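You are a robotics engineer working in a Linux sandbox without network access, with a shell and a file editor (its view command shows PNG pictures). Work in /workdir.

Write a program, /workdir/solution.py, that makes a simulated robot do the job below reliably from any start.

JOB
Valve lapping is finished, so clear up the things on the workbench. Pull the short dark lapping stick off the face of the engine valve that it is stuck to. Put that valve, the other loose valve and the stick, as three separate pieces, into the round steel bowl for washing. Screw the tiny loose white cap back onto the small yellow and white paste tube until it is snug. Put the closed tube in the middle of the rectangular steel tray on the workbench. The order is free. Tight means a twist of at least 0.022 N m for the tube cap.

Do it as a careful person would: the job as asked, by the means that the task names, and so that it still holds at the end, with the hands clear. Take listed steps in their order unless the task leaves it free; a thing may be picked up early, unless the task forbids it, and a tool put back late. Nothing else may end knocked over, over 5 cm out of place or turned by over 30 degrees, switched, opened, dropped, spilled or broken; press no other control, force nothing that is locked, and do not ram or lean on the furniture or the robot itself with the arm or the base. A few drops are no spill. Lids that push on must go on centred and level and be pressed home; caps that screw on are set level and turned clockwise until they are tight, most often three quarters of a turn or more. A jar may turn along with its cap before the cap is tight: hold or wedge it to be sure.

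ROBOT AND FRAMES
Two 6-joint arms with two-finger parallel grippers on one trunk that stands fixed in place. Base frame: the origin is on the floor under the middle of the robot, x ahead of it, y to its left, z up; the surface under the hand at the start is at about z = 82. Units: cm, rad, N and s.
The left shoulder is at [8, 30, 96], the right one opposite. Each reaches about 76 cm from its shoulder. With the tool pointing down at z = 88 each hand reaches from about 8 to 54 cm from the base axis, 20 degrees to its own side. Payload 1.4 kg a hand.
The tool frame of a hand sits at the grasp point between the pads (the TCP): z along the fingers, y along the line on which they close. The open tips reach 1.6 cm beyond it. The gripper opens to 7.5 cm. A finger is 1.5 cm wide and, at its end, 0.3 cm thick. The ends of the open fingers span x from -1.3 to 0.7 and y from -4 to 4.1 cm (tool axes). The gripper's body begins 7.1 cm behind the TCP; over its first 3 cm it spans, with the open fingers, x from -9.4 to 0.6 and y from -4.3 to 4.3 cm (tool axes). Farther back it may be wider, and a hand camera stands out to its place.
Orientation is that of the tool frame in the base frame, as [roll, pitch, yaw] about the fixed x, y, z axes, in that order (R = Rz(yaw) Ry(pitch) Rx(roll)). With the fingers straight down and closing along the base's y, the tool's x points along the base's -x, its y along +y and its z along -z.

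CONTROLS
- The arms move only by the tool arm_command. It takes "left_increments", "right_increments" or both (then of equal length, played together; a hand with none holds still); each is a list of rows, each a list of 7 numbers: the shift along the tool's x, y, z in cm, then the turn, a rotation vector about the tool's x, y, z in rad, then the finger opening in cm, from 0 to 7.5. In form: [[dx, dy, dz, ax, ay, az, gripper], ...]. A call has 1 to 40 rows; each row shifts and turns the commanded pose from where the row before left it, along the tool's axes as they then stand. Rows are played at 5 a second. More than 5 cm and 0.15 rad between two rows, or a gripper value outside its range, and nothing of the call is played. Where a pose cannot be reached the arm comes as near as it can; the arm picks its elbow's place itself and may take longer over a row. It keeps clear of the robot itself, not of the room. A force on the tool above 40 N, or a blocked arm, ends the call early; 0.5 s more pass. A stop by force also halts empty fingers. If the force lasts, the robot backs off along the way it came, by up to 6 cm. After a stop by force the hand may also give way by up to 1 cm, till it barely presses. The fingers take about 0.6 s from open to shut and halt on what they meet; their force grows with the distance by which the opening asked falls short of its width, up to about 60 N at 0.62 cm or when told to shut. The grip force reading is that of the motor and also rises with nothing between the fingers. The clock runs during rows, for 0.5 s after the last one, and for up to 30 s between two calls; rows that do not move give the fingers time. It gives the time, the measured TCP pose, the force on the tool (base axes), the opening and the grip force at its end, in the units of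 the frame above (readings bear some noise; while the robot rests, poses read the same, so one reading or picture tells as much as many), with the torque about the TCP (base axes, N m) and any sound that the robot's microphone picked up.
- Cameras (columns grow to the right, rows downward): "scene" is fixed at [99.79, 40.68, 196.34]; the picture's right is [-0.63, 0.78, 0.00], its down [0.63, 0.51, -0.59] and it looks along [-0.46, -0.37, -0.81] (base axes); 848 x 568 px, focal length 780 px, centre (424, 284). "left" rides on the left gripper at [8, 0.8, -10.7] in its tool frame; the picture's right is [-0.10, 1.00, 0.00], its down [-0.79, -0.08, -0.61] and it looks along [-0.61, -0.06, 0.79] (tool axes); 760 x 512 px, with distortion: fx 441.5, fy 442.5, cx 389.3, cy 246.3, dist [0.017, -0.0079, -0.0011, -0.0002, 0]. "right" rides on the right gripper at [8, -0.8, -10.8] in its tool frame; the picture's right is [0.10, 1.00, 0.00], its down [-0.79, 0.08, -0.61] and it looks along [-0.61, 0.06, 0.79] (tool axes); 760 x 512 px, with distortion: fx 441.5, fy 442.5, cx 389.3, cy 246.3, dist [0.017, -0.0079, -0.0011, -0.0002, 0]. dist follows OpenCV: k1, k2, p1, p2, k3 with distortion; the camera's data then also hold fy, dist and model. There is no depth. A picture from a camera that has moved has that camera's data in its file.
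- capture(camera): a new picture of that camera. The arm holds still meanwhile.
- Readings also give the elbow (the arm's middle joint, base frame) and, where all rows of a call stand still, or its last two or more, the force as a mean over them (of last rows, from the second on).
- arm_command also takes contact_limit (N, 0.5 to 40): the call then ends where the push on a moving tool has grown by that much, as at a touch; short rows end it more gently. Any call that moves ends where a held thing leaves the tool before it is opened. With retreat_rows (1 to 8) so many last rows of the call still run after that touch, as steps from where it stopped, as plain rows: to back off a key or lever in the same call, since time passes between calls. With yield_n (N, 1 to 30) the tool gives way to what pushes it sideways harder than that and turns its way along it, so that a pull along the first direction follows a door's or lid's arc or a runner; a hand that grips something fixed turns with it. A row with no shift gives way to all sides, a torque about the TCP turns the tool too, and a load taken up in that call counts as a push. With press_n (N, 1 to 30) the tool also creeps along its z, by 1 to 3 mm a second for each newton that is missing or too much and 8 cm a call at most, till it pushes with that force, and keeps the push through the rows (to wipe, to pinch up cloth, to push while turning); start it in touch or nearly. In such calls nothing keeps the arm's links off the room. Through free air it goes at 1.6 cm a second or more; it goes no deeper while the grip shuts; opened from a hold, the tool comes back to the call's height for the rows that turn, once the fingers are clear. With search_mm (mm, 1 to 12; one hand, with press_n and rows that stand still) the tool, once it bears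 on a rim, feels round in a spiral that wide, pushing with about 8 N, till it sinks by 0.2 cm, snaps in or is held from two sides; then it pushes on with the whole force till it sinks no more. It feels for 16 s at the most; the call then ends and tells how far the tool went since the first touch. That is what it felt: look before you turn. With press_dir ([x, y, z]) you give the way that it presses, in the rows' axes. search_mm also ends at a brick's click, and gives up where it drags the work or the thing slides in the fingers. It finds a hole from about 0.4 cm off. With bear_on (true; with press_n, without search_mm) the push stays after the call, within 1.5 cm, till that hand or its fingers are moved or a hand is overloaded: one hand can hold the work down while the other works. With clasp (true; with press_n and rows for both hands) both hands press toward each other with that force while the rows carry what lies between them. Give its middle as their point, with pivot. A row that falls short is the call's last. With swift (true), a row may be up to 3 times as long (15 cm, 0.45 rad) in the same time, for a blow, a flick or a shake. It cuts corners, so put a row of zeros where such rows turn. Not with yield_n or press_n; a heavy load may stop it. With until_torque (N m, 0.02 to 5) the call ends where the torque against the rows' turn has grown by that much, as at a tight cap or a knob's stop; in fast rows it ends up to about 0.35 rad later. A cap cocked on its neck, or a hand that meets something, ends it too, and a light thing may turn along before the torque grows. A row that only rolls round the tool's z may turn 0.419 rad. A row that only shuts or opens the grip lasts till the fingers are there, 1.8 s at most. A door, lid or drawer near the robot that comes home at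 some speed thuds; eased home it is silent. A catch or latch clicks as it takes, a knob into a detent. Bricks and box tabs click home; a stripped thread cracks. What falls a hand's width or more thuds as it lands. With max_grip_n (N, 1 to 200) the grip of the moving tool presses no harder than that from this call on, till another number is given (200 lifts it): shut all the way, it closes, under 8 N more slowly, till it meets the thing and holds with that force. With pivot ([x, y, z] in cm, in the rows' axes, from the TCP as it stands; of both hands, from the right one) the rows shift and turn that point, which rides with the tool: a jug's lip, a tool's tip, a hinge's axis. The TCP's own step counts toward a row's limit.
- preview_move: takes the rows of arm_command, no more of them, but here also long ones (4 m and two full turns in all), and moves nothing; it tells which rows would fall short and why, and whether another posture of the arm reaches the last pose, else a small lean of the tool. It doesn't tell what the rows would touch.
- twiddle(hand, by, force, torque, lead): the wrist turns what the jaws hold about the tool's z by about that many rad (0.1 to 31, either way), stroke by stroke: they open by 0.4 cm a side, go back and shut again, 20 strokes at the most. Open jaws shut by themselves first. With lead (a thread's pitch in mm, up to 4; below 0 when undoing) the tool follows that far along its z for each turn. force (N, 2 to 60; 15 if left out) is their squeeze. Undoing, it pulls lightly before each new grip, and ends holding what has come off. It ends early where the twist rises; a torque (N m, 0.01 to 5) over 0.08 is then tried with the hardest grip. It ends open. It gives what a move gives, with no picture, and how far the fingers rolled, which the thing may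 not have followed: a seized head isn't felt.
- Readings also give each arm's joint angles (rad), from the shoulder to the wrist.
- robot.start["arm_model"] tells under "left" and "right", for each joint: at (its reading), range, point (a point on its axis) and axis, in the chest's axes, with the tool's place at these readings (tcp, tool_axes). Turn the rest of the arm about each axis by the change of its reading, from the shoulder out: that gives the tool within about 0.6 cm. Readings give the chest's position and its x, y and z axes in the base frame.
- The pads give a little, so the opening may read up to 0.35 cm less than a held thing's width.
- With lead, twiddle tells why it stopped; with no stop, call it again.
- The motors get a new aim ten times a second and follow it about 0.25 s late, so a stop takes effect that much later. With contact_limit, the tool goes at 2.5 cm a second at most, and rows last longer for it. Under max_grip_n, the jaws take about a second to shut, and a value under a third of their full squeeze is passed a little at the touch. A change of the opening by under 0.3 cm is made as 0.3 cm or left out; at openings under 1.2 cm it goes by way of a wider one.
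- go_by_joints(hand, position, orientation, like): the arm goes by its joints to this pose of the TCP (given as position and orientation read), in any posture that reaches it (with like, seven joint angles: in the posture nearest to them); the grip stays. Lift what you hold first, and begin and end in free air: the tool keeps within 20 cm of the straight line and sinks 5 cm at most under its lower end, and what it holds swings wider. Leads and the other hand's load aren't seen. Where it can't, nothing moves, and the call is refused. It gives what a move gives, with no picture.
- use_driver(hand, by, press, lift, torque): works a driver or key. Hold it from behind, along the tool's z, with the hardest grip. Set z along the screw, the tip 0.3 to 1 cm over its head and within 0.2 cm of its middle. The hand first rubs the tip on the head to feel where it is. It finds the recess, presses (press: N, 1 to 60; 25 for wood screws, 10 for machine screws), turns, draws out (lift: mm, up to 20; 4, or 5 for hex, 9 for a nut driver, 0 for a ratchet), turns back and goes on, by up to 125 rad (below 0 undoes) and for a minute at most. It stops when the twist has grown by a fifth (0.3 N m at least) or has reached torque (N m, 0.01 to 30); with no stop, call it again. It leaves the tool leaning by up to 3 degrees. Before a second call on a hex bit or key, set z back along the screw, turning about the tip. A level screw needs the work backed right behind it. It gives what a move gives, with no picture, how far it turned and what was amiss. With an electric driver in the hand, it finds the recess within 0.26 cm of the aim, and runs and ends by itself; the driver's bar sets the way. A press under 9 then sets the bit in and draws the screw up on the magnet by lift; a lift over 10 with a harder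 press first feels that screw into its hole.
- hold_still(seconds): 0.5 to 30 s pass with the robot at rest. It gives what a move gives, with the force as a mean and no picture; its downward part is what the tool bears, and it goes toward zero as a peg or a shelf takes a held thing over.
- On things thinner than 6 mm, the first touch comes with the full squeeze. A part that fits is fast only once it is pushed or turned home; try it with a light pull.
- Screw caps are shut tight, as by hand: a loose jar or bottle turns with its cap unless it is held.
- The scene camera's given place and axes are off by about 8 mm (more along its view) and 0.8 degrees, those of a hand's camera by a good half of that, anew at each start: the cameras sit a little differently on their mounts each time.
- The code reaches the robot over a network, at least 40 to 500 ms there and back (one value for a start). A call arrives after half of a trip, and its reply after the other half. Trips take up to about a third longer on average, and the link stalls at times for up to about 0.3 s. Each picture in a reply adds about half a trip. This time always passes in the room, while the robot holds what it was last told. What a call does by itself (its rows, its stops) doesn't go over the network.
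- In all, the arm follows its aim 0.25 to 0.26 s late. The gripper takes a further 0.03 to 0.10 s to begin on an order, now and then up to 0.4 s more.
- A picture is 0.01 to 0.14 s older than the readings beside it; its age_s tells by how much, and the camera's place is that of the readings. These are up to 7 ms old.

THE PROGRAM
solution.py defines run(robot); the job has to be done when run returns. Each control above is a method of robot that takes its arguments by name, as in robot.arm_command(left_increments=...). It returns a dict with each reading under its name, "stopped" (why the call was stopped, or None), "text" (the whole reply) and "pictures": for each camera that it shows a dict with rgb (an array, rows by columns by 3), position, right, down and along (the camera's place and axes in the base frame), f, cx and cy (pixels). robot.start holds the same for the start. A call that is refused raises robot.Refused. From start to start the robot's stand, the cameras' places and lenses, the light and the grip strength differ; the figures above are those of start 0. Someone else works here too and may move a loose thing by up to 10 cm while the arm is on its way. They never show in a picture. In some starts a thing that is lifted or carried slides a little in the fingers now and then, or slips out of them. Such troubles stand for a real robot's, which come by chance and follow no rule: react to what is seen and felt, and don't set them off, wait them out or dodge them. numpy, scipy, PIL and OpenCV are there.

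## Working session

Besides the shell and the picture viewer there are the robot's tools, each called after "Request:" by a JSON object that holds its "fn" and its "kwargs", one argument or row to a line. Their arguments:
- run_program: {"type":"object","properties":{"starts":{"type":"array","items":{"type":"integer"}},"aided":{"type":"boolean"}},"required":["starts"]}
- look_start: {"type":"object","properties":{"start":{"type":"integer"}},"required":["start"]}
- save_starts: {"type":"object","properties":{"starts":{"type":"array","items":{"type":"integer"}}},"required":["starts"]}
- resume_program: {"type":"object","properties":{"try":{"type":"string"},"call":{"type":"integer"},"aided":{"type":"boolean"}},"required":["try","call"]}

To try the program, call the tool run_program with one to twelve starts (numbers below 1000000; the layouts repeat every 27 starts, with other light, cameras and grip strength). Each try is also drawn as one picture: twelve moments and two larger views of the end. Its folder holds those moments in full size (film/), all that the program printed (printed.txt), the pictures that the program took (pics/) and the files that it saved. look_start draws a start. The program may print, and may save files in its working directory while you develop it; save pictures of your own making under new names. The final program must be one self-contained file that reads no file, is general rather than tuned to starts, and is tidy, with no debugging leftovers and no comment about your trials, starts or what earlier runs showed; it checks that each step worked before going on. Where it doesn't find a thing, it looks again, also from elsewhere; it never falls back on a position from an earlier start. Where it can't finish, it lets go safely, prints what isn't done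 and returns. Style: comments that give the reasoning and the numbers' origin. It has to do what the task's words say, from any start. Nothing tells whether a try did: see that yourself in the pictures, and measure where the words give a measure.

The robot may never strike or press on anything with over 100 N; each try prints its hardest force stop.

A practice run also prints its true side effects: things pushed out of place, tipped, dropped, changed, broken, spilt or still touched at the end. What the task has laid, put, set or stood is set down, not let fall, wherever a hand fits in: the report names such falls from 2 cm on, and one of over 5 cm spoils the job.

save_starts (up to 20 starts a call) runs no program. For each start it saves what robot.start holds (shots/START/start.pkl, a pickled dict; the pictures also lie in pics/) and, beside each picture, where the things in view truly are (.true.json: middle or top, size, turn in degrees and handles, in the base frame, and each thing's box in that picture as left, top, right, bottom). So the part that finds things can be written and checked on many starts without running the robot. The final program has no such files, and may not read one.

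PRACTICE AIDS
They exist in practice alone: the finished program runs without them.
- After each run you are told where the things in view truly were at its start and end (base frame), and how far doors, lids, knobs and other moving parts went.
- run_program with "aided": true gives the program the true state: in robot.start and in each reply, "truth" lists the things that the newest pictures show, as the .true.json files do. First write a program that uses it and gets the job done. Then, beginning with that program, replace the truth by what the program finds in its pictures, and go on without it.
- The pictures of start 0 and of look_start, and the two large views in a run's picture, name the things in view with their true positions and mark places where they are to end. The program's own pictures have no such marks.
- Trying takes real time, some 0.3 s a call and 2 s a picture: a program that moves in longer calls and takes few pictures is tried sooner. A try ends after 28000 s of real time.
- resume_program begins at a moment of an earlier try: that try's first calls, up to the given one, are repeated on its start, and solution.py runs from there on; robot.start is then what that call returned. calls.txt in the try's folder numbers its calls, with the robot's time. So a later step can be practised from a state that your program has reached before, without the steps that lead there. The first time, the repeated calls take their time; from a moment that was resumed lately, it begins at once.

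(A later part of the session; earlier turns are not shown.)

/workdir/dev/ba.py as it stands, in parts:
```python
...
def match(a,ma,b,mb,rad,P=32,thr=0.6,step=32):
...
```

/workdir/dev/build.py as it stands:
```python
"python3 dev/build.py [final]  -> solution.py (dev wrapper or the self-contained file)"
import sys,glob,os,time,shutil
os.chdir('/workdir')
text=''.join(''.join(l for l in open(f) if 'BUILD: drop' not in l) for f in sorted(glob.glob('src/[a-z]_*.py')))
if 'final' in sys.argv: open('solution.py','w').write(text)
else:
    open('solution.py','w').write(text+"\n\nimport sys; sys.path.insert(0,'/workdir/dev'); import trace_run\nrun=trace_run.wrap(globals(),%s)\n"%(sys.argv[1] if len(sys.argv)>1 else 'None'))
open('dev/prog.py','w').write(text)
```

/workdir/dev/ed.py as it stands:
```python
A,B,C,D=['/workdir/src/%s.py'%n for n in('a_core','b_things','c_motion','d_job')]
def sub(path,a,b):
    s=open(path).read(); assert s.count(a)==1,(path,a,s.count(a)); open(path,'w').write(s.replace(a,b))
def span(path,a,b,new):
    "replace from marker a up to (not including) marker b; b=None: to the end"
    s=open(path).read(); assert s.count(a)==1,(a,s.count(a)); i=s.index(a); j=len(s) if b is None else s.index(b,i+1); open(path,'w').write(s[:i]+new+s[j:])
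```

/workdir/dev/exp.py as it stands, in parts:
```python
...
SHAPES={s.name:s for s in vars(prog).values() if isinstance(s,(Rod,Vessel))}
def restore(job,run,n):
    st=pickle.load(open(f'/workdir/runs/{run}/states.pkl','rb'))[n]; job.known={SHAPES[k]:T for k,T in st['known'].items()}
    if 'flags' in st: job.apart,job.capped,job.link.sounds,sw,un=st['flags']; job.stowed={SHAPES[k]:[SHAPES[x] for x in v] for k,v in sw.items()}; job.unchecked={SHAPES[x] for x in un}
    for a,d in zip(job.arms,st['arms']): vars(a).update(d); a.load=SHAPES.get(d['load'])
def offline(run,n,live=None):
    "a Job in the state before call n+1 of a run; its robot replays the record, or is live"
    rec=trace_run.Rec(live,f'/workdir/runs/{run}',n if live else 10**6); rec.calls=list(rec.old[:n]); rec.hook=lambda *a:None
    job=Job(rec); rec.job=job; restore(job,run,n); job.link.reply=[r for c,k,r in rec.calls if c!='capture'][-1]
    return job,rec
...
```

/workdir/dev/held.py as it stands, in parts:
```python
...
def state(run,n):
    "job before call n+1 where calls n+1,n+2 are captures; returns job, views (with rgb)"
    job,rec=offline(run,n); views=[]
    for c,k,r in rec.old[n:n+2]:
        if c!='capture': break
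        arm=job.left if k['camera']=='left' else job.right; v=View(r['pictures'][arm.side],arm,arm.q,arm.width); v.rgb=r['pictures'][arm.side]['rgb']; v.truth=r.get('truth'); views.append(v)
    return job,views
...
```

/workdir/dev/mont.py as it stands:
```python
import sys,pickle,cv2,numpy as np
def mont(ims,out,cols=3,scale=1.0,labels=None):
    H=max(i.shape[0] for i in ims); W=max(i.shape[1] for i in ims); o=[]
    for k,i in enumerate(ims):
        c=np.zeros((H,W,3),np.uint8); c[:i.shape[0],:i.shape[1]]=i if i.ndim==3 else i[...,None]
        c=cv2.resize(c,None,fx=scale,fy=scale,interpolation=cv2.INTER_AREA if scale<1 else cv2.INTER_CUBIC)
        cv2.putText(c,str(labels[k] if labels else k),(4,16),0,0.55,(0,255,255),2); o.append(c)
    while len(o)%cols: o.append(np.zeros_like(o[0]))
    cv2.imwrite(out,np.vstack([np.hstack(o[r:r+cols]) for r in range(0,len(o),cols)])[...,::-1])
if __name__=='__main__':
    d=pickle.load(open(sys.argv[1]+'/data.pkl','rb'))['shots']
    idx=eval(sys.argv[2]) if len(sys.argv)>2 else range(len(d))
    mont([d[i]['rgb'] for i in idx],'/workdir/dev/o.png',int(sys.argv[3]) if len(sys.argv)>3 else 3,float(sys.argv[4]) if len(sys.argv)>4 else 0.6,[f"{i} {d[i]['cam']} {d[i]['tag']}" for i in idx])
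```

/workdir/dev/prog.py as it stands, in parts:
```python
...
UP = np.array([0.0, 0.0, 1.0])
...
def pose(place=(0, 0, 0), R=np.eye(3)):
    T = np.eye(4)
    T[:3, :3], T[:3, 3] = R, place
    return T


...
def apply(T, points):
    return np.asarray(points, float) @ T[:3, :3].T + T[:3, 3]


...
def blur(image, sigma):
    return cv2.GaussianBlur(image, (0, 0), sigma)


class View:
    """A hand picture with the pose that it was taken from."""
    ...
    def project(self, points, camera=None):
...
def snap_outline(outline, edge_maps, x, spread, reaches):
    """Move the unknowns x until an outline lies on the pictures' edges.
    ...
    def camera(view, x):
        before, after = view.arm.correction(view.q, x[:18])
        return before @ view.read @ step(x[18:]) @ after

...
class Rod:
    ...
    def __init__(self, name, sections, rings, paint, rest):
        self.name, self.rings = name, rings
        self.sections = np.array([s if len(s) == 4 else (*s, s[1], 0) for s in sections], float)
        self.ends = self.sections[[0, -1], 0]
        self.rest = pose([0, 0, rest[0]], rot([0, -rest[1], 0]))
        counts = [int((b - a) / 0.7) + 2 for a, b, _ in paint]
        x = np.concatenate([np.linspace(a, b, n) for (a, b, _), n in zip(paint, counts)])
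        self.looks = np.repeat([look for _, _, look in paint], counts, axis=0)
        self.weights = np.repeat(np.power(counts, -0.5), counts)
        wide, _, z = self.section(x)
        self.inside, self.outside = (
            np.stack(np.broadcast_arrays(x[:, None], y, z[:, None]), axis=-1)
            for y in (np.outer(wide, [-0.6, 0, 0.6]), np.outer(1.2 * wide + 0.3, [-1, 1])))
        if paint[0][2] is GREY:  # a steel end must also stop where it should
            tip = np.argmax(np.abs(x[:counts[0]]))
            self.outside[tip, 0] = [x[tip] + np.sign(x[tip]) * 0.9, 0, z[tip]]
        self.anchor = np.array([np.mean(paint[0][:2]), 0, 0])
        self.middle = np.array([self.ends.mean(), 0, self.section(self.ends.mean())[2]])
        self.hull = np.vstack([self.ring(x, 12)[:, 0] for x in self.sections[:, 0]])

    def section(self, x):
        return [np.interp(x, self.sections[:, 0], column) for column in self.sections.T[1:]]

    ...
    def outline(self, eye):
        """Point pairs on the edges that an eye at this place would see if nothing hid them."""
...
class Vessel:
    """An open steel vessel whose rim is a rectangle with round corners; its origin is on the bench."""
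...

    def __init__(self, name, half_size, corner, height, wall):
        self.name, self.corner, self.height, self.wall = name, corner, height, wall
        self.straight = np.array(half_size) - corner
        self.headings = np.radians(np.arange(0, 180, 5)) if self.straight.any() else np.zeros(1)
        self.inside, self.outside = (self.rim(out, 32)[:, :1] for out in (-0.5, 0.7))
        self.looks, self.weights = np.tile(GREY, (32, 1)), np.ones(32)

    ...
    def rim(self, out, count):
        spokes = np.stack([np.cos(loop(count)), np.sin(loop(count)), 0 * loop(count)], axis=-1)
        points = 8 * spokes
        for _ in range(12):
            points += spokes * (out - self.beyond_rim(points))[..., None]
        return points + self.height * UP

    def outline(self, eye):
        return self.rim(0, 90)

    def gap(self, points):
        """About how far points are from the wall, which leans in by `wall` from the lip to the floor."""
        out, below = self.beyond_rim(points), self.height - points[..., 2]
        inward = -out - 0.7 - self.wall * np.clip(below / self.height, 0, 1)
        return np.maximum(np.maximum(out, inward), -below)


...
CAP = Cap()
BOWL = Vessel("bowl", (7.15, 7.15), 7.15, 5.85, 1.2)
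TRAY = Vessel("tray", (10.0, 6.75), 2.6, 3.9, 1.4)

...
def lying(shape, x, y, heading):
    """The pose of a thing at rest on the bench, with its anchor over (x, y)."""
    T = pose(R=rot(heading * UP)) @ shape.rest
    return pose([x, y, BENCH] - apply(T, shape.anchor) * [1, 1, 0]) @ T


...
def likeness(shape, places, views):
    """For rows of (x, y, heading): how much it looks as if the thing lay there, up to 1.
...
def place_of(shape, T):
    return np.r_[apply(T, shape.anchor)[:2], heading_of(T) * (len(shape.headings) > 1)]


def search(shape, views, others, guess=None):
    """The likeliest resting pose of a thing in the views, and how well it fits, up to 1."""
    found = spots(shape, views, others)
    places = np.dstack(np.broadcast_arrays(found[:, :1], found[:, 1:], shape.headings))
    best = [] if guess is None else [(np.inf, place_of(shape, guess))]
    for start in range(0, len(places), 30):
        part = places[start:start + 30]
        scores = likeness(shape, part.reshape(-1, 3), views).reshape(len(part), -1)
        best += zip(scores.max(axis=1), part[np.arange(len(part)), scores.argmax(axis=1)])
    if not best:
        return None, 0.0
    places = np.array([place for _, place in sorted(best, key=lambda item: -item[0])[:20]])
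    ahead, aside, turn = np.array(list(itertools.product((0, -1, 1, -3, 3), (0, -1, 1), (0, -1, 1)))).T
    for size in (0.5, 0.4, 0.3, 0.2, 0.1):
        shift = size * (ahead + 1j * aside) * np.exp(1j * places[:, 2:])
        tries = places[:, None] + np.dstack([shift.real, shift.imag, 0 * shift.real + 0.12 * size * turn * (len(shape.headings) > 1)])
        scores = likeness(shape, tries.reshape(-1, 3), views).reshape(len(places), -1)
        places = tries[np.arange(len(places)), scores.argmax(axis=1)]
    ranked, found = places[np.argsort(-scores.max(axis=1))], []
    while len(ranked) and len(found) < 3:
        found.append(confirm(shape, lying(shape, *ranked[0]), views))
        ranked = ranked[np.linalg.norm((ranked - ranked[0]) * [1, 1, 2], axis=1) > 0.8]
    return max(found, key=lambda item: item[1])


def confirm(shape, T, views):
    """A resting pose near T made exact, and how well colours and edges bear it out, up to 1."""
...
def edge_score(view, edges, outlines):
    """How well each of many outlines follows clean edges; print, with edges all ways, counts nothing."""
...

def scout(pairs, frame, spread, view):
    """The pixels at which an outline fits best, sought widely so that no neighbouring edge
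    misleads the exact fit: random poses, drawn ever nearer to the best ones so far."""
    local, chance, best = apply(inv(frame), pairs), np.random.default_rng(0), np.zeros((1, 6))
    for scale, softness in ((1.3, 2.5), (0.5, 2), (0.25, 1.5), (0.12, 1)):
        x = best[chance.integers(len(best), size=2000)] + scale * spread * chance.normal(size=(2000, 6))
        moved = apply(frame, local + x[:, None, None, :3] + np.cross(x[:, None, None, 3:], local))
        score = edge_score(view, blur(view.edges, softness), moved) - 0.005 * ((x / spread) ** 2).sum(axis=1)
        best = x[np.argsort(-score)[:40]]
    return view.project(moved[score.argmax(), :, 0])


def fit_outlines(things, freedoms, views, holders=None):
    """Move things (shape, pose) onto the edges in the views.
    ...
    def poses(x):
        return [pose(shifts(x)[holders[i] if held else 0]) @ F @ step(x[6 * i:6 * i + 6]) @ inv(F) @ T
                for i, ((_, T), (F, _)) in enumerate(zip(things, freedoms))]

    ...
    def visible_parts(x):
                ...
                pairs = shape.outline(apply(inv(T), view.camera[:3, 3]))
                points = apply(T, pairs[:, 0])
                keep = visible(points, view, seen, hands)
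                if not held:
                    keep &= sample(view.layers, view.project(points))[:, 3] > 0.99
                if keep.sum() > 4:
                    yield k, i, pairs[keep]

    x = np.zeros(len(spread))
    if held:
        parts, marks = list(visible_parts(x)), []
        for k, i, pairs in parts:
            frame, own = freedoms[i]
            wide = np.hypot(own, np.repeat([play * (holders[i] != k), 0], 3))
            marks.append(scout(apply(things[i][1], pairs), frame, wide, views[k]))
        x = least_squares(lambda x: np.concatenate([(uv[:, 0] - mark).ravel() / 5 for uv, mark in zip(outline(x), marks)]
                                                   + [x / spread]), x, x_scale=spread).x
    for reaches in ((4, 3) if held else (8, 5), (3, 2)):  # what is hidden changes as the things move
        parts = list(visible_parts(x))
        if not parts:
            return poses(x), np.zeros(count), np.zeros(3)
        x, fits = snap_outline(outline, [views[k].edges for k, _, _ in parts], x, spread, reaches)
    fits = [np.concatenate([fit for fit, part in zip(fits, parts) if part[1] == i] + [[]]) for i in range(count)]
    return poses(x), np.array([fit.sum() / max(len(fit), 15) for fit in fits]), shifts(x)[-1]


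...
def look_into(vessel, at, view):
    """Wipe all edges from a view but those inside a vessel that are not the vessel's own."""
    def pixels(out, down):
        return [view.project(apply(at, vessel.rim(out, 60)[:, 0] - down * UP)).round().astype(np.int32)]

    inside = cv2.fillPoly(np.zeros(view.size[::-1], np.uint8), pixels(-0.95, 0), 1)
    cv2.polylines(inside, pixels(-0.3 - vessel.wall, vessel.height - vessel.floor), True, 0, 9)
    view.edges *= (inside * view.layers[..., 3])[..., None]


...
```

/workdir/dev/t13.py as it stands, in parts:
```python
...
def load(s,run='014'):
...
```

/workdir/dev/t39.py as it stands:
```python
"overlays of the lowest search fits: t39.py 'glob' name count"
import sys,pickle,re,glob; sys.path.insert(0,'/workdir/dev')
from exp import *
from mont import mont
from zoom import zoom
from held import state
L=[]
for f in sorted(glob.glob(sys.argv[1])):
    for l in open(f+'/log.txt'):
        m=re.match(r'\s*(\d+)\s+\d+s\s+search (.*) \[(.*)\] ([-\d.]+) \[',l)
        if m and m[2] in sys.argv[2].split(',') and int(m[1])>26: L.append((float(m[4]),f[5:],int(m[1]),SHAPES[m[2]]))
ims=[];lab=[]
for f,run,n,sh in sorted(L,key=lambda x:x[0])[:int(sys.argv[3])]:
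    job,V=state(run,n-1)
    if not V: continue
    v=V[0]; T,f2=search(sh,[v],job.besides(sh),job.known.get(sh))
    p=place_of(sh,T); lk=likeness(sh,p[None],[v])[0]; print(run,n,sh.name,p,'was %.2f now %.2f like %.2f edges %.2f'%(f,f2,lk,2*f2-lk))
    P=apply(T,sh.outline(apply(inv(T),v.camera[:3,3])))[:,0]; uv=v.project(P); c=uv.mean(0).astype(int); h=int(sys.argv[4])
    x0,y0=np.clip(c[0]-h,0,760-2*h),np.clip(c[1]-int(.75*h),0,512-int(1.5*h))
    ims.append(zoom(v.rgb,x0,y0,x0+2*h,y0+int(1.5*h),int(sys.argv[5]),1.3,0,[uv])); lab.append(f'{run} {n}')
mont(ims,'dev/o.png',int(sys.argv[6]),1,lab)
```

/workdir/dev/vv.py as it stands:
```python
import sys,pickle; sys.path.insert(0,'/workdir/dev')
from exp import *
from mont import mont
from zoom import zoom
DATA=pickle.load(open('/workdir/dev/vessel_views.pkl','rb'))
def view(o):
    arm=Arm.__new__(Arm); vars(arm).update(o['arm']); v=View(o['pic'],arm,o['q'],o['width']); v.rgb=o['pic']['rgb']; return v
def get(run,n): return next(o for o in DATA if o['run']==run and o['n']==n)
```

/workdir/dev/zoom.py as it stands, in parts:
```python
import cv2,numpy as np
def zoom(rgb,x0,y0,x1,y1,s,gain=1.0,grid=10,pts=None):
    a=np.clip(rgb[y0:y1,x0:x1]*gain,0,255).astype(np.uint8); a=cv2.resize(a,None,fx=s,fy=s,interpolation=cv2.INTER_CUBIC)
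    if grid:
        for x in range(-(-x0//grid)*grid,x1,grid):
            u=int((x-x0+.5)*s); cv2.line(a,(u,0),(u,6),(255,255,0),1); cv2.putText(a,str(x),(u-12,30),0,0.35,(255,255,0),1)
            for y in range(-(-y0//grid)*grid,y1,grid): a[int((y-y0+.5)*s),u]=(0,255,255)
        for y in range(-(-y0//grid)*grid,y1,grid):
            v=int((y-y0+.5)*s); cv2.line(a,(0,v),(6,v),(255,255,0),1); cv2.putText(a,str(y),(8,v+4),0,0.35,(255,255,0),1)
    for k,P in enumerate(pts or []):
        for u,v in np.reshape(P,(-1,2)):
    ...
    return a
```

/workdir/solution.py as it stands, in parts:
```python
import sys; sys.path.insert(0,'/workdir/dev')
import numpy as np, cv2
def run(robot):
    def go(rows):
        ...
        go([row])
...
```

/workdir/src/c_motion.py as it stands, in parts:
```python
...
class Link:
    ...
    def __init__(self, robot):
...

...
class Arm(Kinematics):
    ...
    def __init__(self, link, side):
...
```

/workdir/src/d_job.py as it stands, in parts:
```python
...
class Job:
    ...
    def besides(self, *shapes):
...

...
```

View /workdir/dev/o_bowl.png

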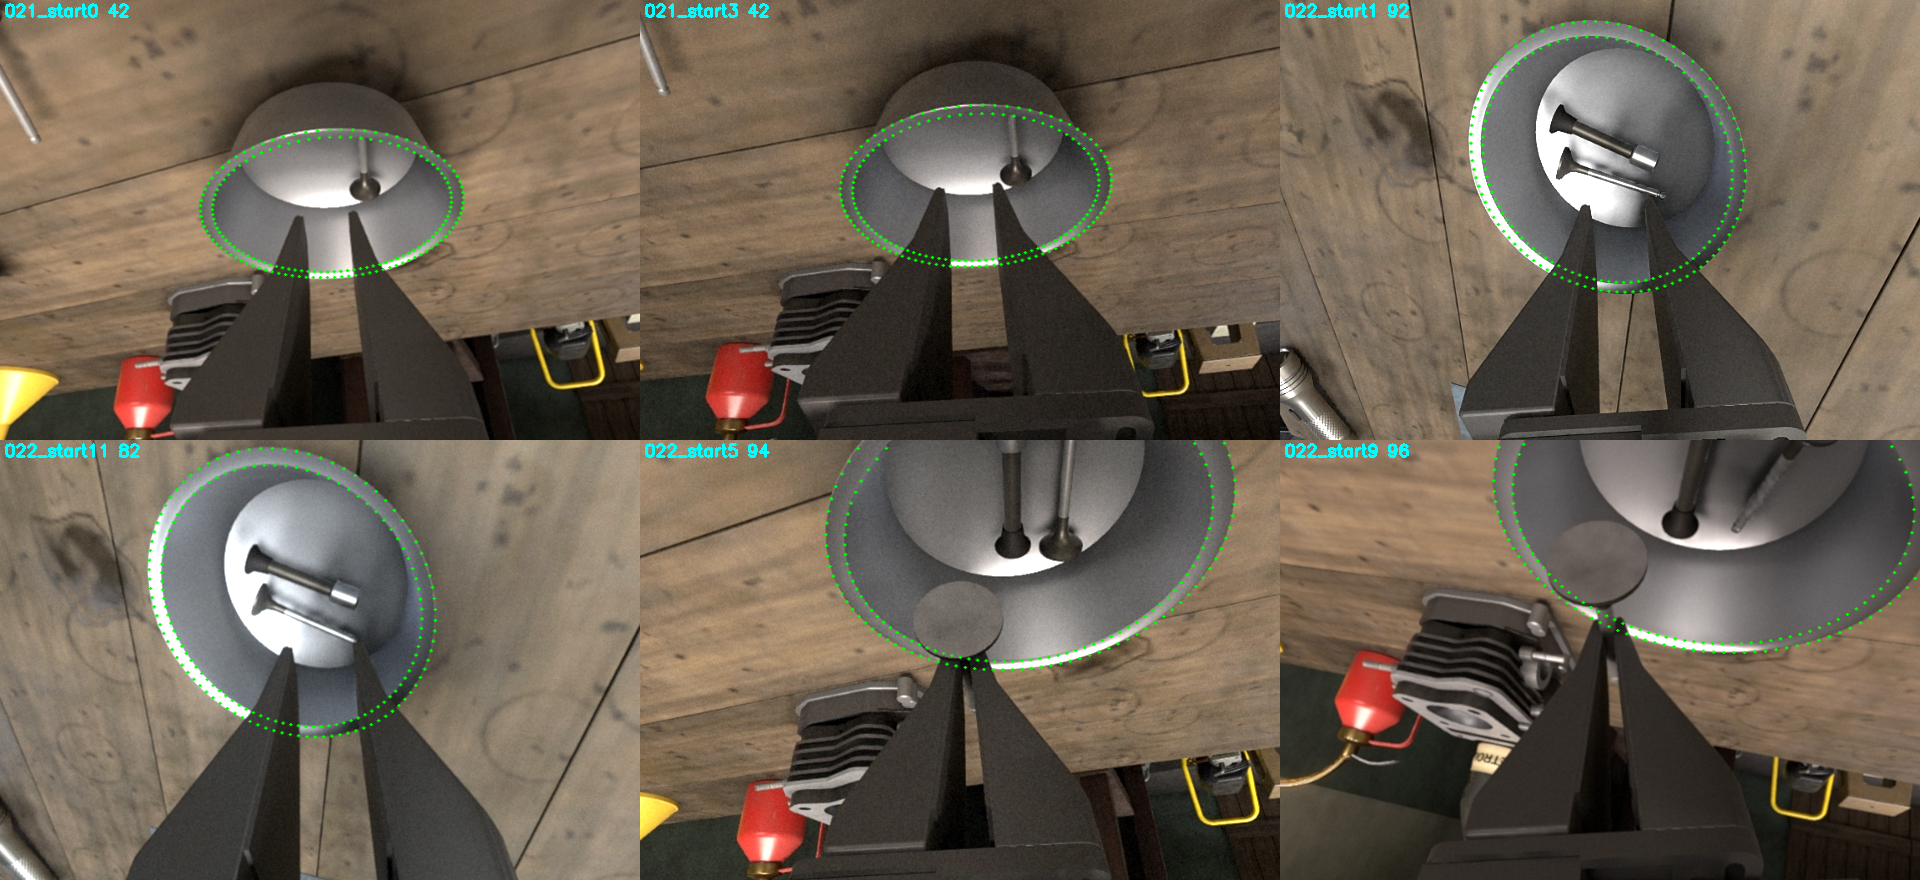

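View /workdir/dev/o_tray.png

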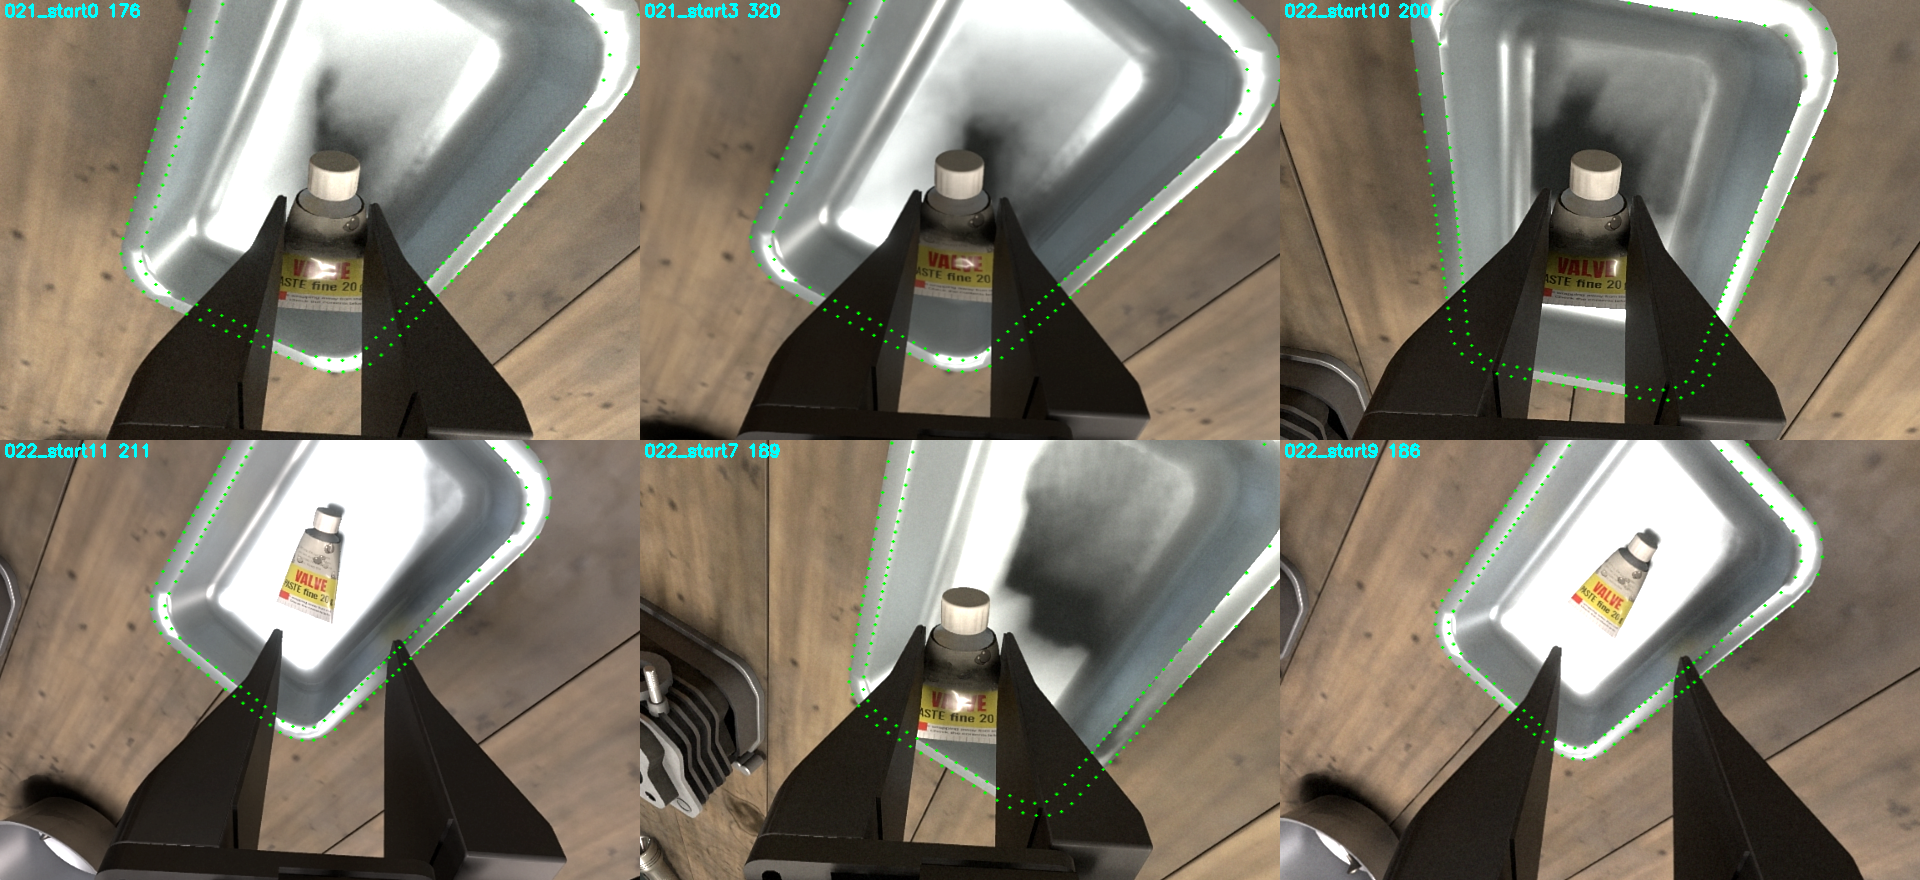

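```bash
cd /workdir; python3 dev/t39.py 'runs/02[12]*' 'freed valve' 6 110 2 3
```

```text
022_start10 93 freed valve [38.68  8.26  2.28] was 0.48 now 0.48 like 0.50 edges 0.45
022_start10 89 freed valve [39.98  6.36 -0.89] was 0.51 now 0.51 like 0.58 edges 0.43
022_start4 85 freed valve [40.82  2.24 -0.28] was 0.62 now 0.62 like 0.76 edges 0.47
021_start3 189 freed valve [51.33  3.92 -2.1 ] was 0.63 now 0.63 like 0.65 edges 0.62
022_start10 97 freed valve [39.88  6.87 -0.88] was 0.64 now 0.64 like 0.78 edges 0.50
022_start8 96 freed valve [37.81  2.56  0.01] was 0.64 now 0.64 like 0.82 edges 0.45
```

View /workdir/dev/o.png

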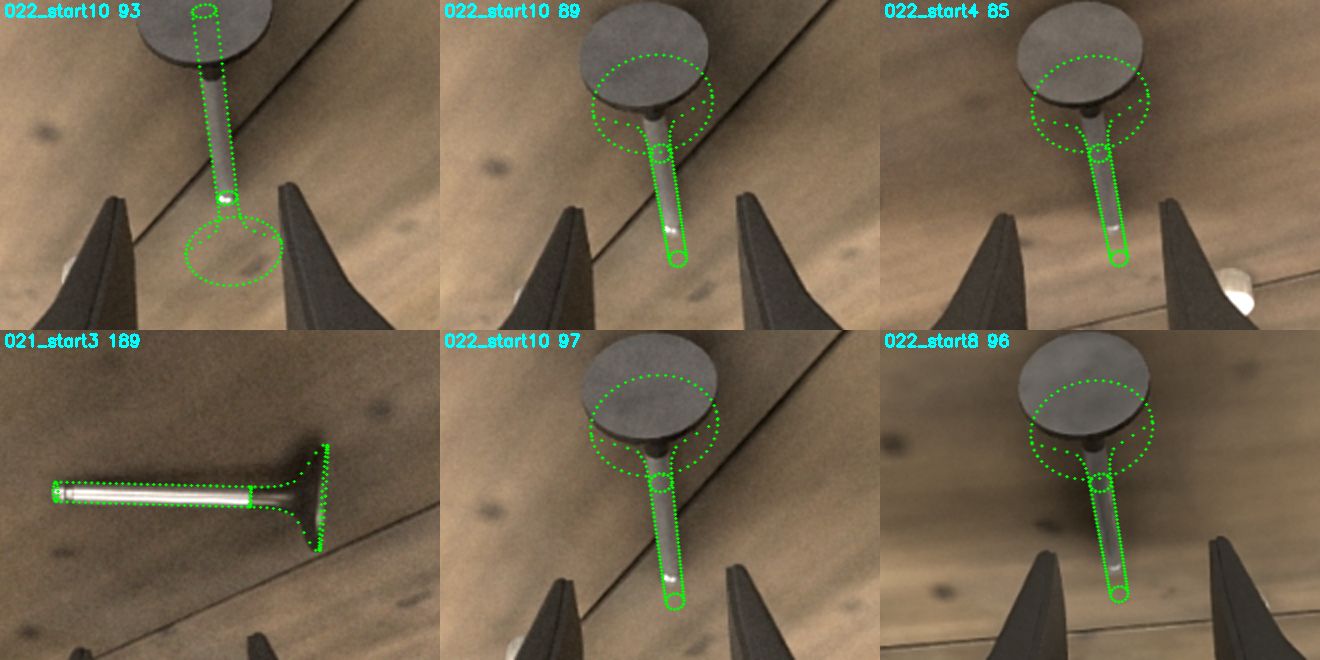

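```bash
cd /workdir; cp -r src /tmp/src_022; cat > /tmp/e.py <<'E'
import sys; sys.path.insert(0,'/workdir/dev')
from ed import *
sub(B,"""        wide, _, z = self.section(x)
        self.inside, self.outside = (
            np.stack(np.broadcast_arrays(x[:, None], y, z[:, None]), axis=-1)
            for y in (np.outer(wide, [-0.6, 0, 0.6]), np.outer(1.2 * wide + 0.3, [-1, 1])))
""","""        wide, _, z = self.section(x)
        widest = self.section(x + [[-0.4], [0], [0.4]])[0].max(axis=0)  # a slanted view shifts the parts
        self.inside, self.outside = (
            np.stack(np.broadcast_arrays(x[:, None], y, z[:, None]), axis=-1)
            for y in (np.outer(wide, [-0.6, 0, 0.6]), np.outer(1.2 * widest + 0.3, [-1, 1])))
""")
sub(B,"""    def __init__(self, name, half_size, corner, height, wall):
        self.name, self.corner, self.height, self.wall = name, corner, height, wall
""","""    def __init__(self, name, half_size, corner, height, lip, wall):
        self.name, self.corner, self.height, self.lip, self.wall = name, corner, height, lip, wall
""")
sub(B,"""        return self.rim(0, 90)
""","""        return np.r_[self.rim(0, 70), self.rim(-self.lip, 70) - 0.1 * UP]
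""")
sub(B,"""        inward = -out - 0.7 - self.wall""","""        inward = -out - self.lip - 0.2 - self.wall""")
sub(B,"""BOWL = Vessel("bowl", (7.15, 7.15), 7.15, 5.85, 1.2)
TRAY = Vessel("tray", (10.0, 6.75), 2.6, 3.9, 1.4)""","""BOWL = Vessel("bowl", (7.3, 7.3), 7.3, height=5.85, lip=0.6, wall=1.2)
TRAY = Vessel("tray", (10.0, 6.8), 2.8, height=3.95, lip=0.85, wall=1.2)""")
sub(B,"pixels(-0.95, 0)","pixels(-vessel.lip - 0.35, 0)")
sub(B,"pixels(-0.3 - vessel.wall,","pixels(-0.45 - vessel.wall,")
sub(B,"""    best = [] if guess is None else [(np.inf, place_of(shape, guess))]
""","""    best = []
""")
sub(B,"""    if not best:
        return None, 0.0
    places""","""    found = [(None, 0.0)] if guess is None else [confirm(shape, guess, views)]
    if not best:
        return found[0]
    places""")
sub(B,"""    ranked, found = places[np.argsort(-scores.max(axis=1))], []
    while len(ranked) and len(found) < 3:""","""    ranked = places[np.argsort(-scores.max(axis=1))]
    while len(ranked) and len(found) < 4:""")
span(B,"    x = np.zeros(len(spread))\n    if held:","    fits = [np.concatenate([fit","""    x, marks = np.zeros(len(spread)), []
    edges = [view.edges if held else view.edges * view.layers[..., 3:] for view in views]
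    parts = list(visible_parts(x))
    for k, i, pairs in parts:
        frame, own = freedoms[i]
        wide = np.hypot(own, np.repeat([play * (k != (holders[i] if held else 0)), 0], 3))
        marks.append(scout(apply(things[i][1], pairs), frame, wide, views[k], edges[k]))
    x = least_squares(lambda x: np.concatenate([(uv[:, 0] - mark).ravel() / 5 for uv, mark in zip(outline(x), marks)]
                                               + [x / spread]), x, x_scale=spread).x
    for reaches in ((4, 3), (3, 2)):  # what is hidden changes as the things move
        parts = list(visible_parts(x))
        if not parts:
            return poses(x), np.zeros(count), np.zeros(3)
        x, fits = snap_outline(outline, [edges[k] for k, _, _ in parts], x, spread, reaches)
""")
sub(B,"def scout(pairs, frame, spread, view):","def scout(pairs, frame, spread, view, edges):")
sub(B,"edge_score(view, blur(view.edges, softness), moved)","edge_score(view, blur(edges, softness), moved)")
E
python3 /tmp/e.py; python3 dev/build.py
cat > dev/t43.py <<'E'
"regression of search on recorded views: t43.py 'glob' [names]"
import sys,pickle,re,glob,time; sys.path.insert(0,'/workdir/dev')
from exp import *
from multiprocessing import Pool
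cv2.setNumThreads(1)
def one(f):
    out=[]; st=pickle.load(open(f+'/states.pkl','rb')); job,rec=offline(f[5:],30)
    for l in open(f+'/log.txt'):
        m=re.match(r'\s*(\d+)\s+\d+s\s+search (.*) (\[.*\]|None) ([-\d.]+) \[',l)
        if not m or int(m[1])<=26 or len(sys.argv)>2 and m[2] not in sys.argv[2].split(','): continue
        n=int(m[1]); c,k,r=rec.old[n-1]
        if c!='capture': continue
        restore(job,f[5:],n-1); job.link.reply=[r for c,k,r in rec.old[:n-1] if c!='capture'][-1]
        arm=job.left if k['camera']=='left' else job.right; v=View(r['pictures'][arm.side],arm,arm.q,arm.width); sh=SHAPES[m[2]]; t=time.time()
        T,fit=search(sh,[v],job.besides(sh),job.known.get(sh)); old=None if m[3]=='None' else np.array(m[3][1:-1].split(),float)
        out.append((f[5:],n,sh.name,old,float(m[4]),None if T is None else place_of(sh,T),fit,time.time()-t))
    return out
R=sum(Pool(2).map(one,sorted(glob.glob(sys.argv[1]))),[]); pickle.dump(R,open('/tmp/reg.pkl','wb'))
for name in sorted({r[2] for r in R}):
    S=[r for r in R if r[2]==name]; print(name,len(S),'old',np.percentile([r[4] for r in S],[0,10,50]).round(2),'new',np.percentile([r[6] for r in S],[0,10,50]).round(2),'t %.1f'%np.mean([r[7] for r in S]))
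    for r in S:
        d=9 if r[3] is None or r[5] is None else np.linalg.norm(r[3][:2]-r[5][:2])
        if d>(0.7 if name in('bowl','tray') else 0.2) or r[6]<0.66: print('    ',r[0],r[1],r[3],r[4],'->',r[5],'%.2f'%r[6])
E
time python3 dev/t43.py 'runs/022*'
```

```text
bowl 50 old [0.46 0.65 0.72] new [0.53 0.79 0.84] t 1.1
     022_start1 81 [63.75 19.48  0.  ] 0.46 -> [62.69 20.07  0.  ] 0.62
     022_start1 101 [62.63 19.89  0.  ] 0.57 -> [61.77 20.21  0.  ] 0.53
cap 11 old [0.78 0.8  0.88] new [0.77 0.78 0.87] t 1.2
freed valve 13 old [0.48 0.53 0.69] new [0.79 0.81 0.87] t 2.4
     022_start10 89 [39.98  6.36 -0.89] 0.51 -> [39.13  7.38 -0.89] 0.80
     022_start10 93 [38.68  8.26  2.28] 0.48 -> [39.25  7.59 -0.88] 0.79
     022_start10 97 [39.88  6.87 -0.88] 0.64 -> [39.27  7.61 -0.88] 0.83
     022_start4 85 [40.82  2.24 -0.28] 0.62 -> [39.48  2.59 -0.28] 0.86
     022_start4 87 [40.59  2.47 -0.27] 0.69 -> [39.6   2.74 -0.27] 0.83
     022_start8 96 [37.81  2.56  0.01] 0.64 -> [36.62  2.53  0.  ] 0.91
     022_start9 87 [40.47  2.13 -0.31] 0.65 -> [39.44  2.46 -0.31] 0.87
loose valve 8 old [0.8  0.81 0.86] new [0.85 0.85 0.88] t 2.5
stick with its valve 10 old [0.78 0.78 0.81] new [0.77 0.78 0.8 ] t 4.7
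tray 17 old [0.61 0.62 0.76] new [0.79 0.8  0.83] t 1.2
     022_start10 197 [ 56.16 -22.78   1.6 ] 0.76 -> [ 56.12 -20.94   1.6 ] 0.83
     022_start11 204 [ 60.66 -20.18   1.59] 0.68 -> [ 60.66 -21.08   1.59] 0.81
tube 13 old [0.34 0.4  0.79] new [0.27 0.47 0.79] t 3.7
     022_start4 116 [49.59 -5.75 -0.5 ] 0.34 -> [50.18 -5.65 -0.21] 0.40
     022_start4 118 [50.66 -6.41 -2.34] 0.35 -> [49.45 -6.8   1.96] 0.27
     022_start4 120 [49.82 -6.27  1.78] 0.6 -> [49.92 -5.74 -1.96] 0.75
real	2m4.890s
user	3m55.686s
sys	0m4.371s
```

```bash
cd /workdir; cat > dev/t44.py <<'E'
"overlay of search on given calls: t44.py \"[(run,n,name),..]\""
import sys; sys.path.insert(0,'/workdir/dev')
from held import *
ims=[];lab=[]
for run,n,name in eval(sys.argv[1]):
    job,V=state(run,n-1); v=V[0]; sh=SHAPES[name]; T,f=search(sh,[v],job.besides(sh),job.known.get(sh))
    p=place_of(sh,T); lk=likeness(sh,p[None],[v])[0]; print(run,n,sh.name,p,'fit %.2f like %.2f edges %.2f'%(f,lk,2*f-lk),'cam',v.camera[:3,3],v.camera[:3,2])
    uv=v.project(apply(T,sh.outline(apply(inv(T),v.camera[:3,3])))[:,0]); ims.append(zoom(v.rgb,60,0,700,440,1,1.3,0,[uv])); lab.append(f'{run} {n}')
mont(ims,'/workdir/dev/o.png',3,1,lab)
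E
python3 dev/t44.py "[('022_start1',81,'bowl'),('022_start1',101,'bowl'),('022_start1',35,'bowl'),('022_start4',116,'tube'),('022_start4',118,'tube'),('022_start4',120,'tube')]"; sed -n '/^11[0-9]/,/^13[0-9]/p' runs/022_start4/log.txt | cut -c1-150
```

```text
022_start1 81 bowl [62.69 20.07  0.  ] fit 0.62 like 0.54 edges 0.70 cam [48.72 23.42 98.28] [ 0.88 -0.28 -0.39]
022_start1 101 bowl [61.77 20.21  0.  ] fit 0.53 like 0.66 edges 0.40 cam [47.55 22.91 98.25] [ 0.86 -0.34 -0.37]
022_start1 35 bowl [61.94 20.23  0.  ] fit 0.70 like 0.80 edges 0.61 cam [48.62 24.4  97.9 ] [ 0.89 -0.19 -0.4 ]
022_start4 116 tube [50.18 -5.65 -0.21] fit 0.40 like 0.13 edges 0.66 cam [ 43.82 -21.03  99.93] [ 0.06  0.61 -0.79]
022_start4 118 tube [49.45 -6.8   1.96] fit 0.27 like 0.23 edges 0.30 cam [ 36.   -17.08 102.23] [ 0.6   0.34 -0.72]
022_start4 120 tube [49.92 -5.74 -1.96] fit 0.75 like 0.76 edges 0.74 cam [ 31.95 -18.74 109.56] [ 0.6   0.34 -0.72]
112   256s    fingers left w 1.39 [1]
112   256s    holds cap [0.27 0.   2.39] [-0.01  0.01 -1.  ] tip z 82.78
113   257s take right tube
116   266s    search tube [49.59 -5.75 -0.5 ] 0.34 [0]
116   266s find tube
116   266s look_at [ 45.41 -12.11  82.59] 23
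118   270s    search tube [50.66 -6.41 -2.34] 0.35 [0]
118   270s look_at [ 45.41 -12.11  82.  ] 32
120   273s    search tube [49.82 -6.27  1.78] 0.60 [0]
120   273s look_at [49.59 -5.19 82.59] 23
122   275s    search tube [49.83 -5.55 -1.96] 0.83 [0]
122   275s bring_within_reach right tube
122   275s take right tube True
124   278s    search tube [49.93 -5.88 -1.97] 0.79 [0]
126   281s    settle right [48.95 -8.25 86.27] miss [ 0.05 -0.05  0.24] [ 0.1 -0.2 -0.3] q [ 0.51  0.94  0.91  1.16  1.44 -0.73] [2]
129   285s    fingers right w 2.64 [1]
129   285s    holds tube [1.82 0.   0.57] [ 0.97  0.   -0.23] tip z 82.23
130   286s lay_ready right right
```

View /workdir/dev/o.png

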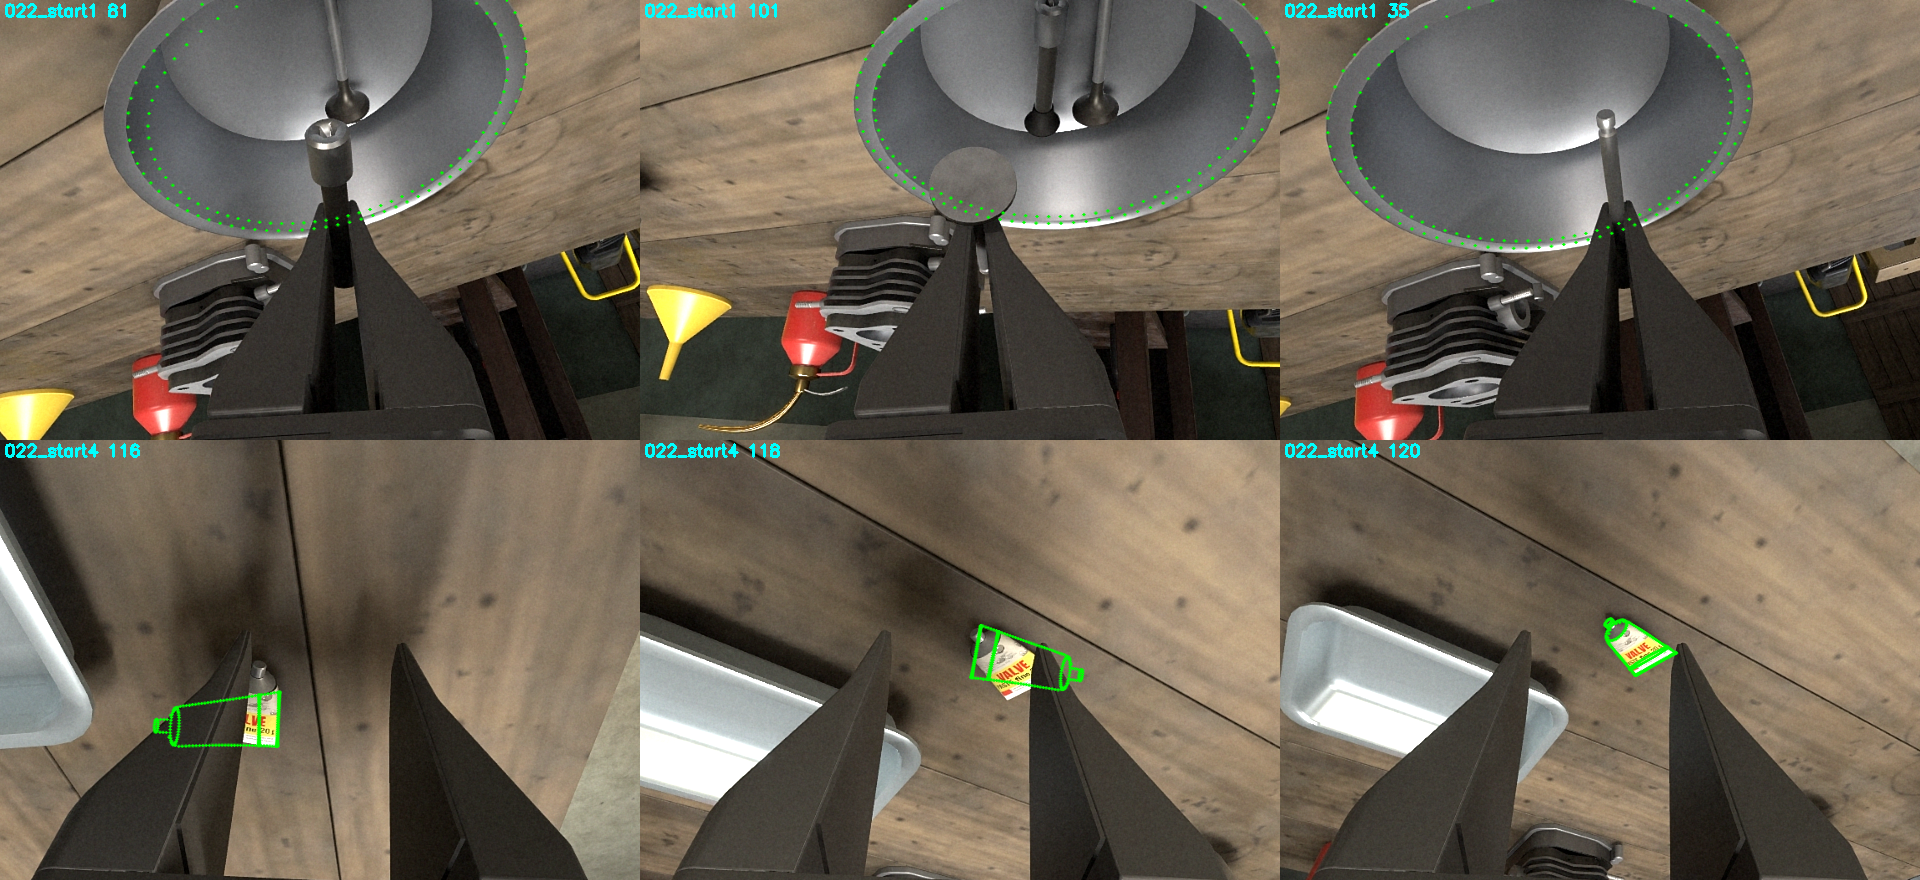

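```bash
cd /workdir/dev; cat > t45.py <<'E'
from vv import *
for o in DATA:
    if not o['run'].startswith('022') or o['name']!='bowl' or o['run'] not in('022_start1','022_start9','022_start7','022_start11'): continue
    v=view(o); sh=BOWL; T=lying(sh,*o['found']); r=[]
    for sz in(0.03,0.3):
        T0=T
        for _ in range(2): (T1,),(f,),_=fit_outlines([(sh,T0)],[(pose(T0[:3,3]),np.array([.5,.5,sz,.003,.003,.15]))],[v]); T0=lying(sh,*place_of(sh,T1))
        r.append('%s %.2f like %.2f'%(T1[:3,3],f,likeness(sh,place_of(sh,T1)[None],[v])[0]))
    print(o['run'],o['n'],o['load'],*r,o['q'])
E
python3 t45.py
```

```text
022_start1 35 loose valve [61.93 20.24 82.21] 0.65 like 0.80 [61.91 20.3  82.29] 1.00 like 0.76 [ 0.22  0.93  0.72  0.87  1.67 -0.09]
022_start1 42 None [61.46 19.97 82.08] 0.67 like 0.85 [61.45 19.98 82.21] 0.98 like 0.85 [0.18 0.74 0.91 1.08 1.54 1.92]
022_start1 81 stick [63.7  19.46 82.01] 0.39 like 0.67 [62.07 19.85 82.65] 0.82 like 0.46 [ 0.26  0.92  0.73  0.85  1.65 -0.14]
022_start1 83 stick [61.6  20.28 82.06] 0.53 like 0.86 [61.52 20.3  82.26] 0.98 like 0.86 [0.22 0.77 0.78 1.19 1.55 0.  ]
022_start1 85 stick [61.9  19.9  82.18] 0.98 like 0.76 [61.88 19.91 82.21] 0.94 like 0.76 [ 0.25  0.92  0.7   0.86  1.65 -0.14]
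022_start1 92 None [61.5  20.31 82.08] 0.68 like 0.87 [61.5  20.31 82.19] 0.95 like 0.87 [0.18 0.75 0.9  1.08 1.54 1.92]
022_start1 101 freed valve [61.76 20.21 82.08] 0.36 like 0.65 [61.76 20.19 82.33] 0.85 like 0.65 [ 0.2   0.88  0.8   0.84  1.4  -0.01]
022_start1 108 None [61.49 20.03 82.08] 0.75 like 0.87 [61.48 20.03 82.17] 0.97 like 0.87 [0.18 0.76 0.88 1.1  1.54 1.93]
022_start11 36 loose valve [62.12 19.33 82.  ] 0.95 like 0.67 [62.18 19.3  81.94] 0.98 like 0.67 [ 0.16  0.88  0.81  0.77  1.54 -0.03]
022_start11 43 None [62.06 18.98 82.02] 0.96 like 0.76 [62.05 18.97 82.02] 0.94 like 0.76 [0.17 0.75 0.92 1.12 1.55 1.93]
022_start11 75 stick [61.99 19.02 82.  ] 0.89 like 0.71 [62.08 18.99 81.92] 0.93 like 0.71 [0.22 0.86 0.85 0.74 1.55 0.01]
022_start11 82 None [62.09 19.23 82.01] 0.92 like 0.80 [62.08 19.23 82.02] 0.95 like 0.80 [0.18 0.74 0.93 1.12 1.54 1.93]
022_start11 92 freed valve [62.2  19.19 82.  ] 0.94 like 0.74 [62.2  19.19 82.  ] 0.94 like 0.74 [ 0.19  0.93  0.71  0.92  1.4  -0.  ]
022_start11 100 None [62.18 19.36 82.02] 0.93 like 0.80 [62.17 19.35 82.04] 0.95 like 0.80 [0.17 0.76 0.9  1.12 1.55 1.93]
022_start7 36 loose valve [63.92 27.36 82.  ] 0.95 like 0.82 [63.98 27.34 81.96] 1.00 like 0.84 [ 0.03  0.96  0.67  1.02  1.62 -0.21]
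022_start7 43 None [63.97 27.21 82.  ] 0.92 like 0.84 [63.97 27.21 82.  ] 0.95 like 0.83 [-0.01  0.8   0.84  1.24  1.53  1.89]
022_start7 80 stick [63.95 26.99 82.  ] 0.92 like 0.77 [63.99 26.98 81.97] 0.96 like 0.79 [ 0.02  0.92  0.76  0.89  1.55 -0.03]
022_start7 87 None [63.98 27.18 82.  ] 0.93 like 0.85 [63.99 27.2  81.96] 0.90 like 0.85 [-0.    0.82  0.81  1.27  1.53  1.89]
022_start7 96 freed valve [63.96 27.21 82.  ] 0.83 like 0.77 [64.   27.21 81.96] 0.89 like 0.77 [-0.02  0.97  0.68  0.98  1.31  0.12]
022_start7 103 None [63.97 26.94 82.  ] 0.93 like 0.81 [63.99 26.96 81.95] 0.88 like 0.81 [-0.01  0.82  0.82  1.25  1.54  1.88]
022_start9 35 loose valve [63.44 24.03 82.  ] 0.96 like 0.78 [63.46 24.02 81.98] 1.00 like 0.78 [ 0.13  0.93  0.72  0.96  1.7  -0.08]
022_start9 43 None [63.45 23.9  82.  ] 0.91 like 0.75 [63.45 23.91 81.99] 0.90 like 0.75 [0.09 0.8  0.83 1.21 1.57 1.92]
022_start9 77 stick [63.37 23.71 82.  ] 0.95 like 0.73 [63.46 23.69 81.91] 1.00 like 0.73 [0.12 0.9  0.78 0.86 1.59 0.01]
022_start9 85 None [63.45 23.89 82.  ] 0.90 like 0.77 [63.45 23.9  81.95] 0.94 like 0.77 [0.1  0.79 0.86 1.21 1.57 1.92]
022_start9 96 freed valve [63.39 23.91 81.99] 0.91 like 0.76 [63.44 23.91 81.95] 0.96 like 0.76 [0.08 0.92 0.77 0.92 1.35 0.16]
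022_start9 103 None [63.36 23.57 82.  ] 0.94 like 0.75 [63.39 23.6  81.93] 0.92 like 0.75 [0.1  0.79 0.85 1.22 1.57 1.93]
```

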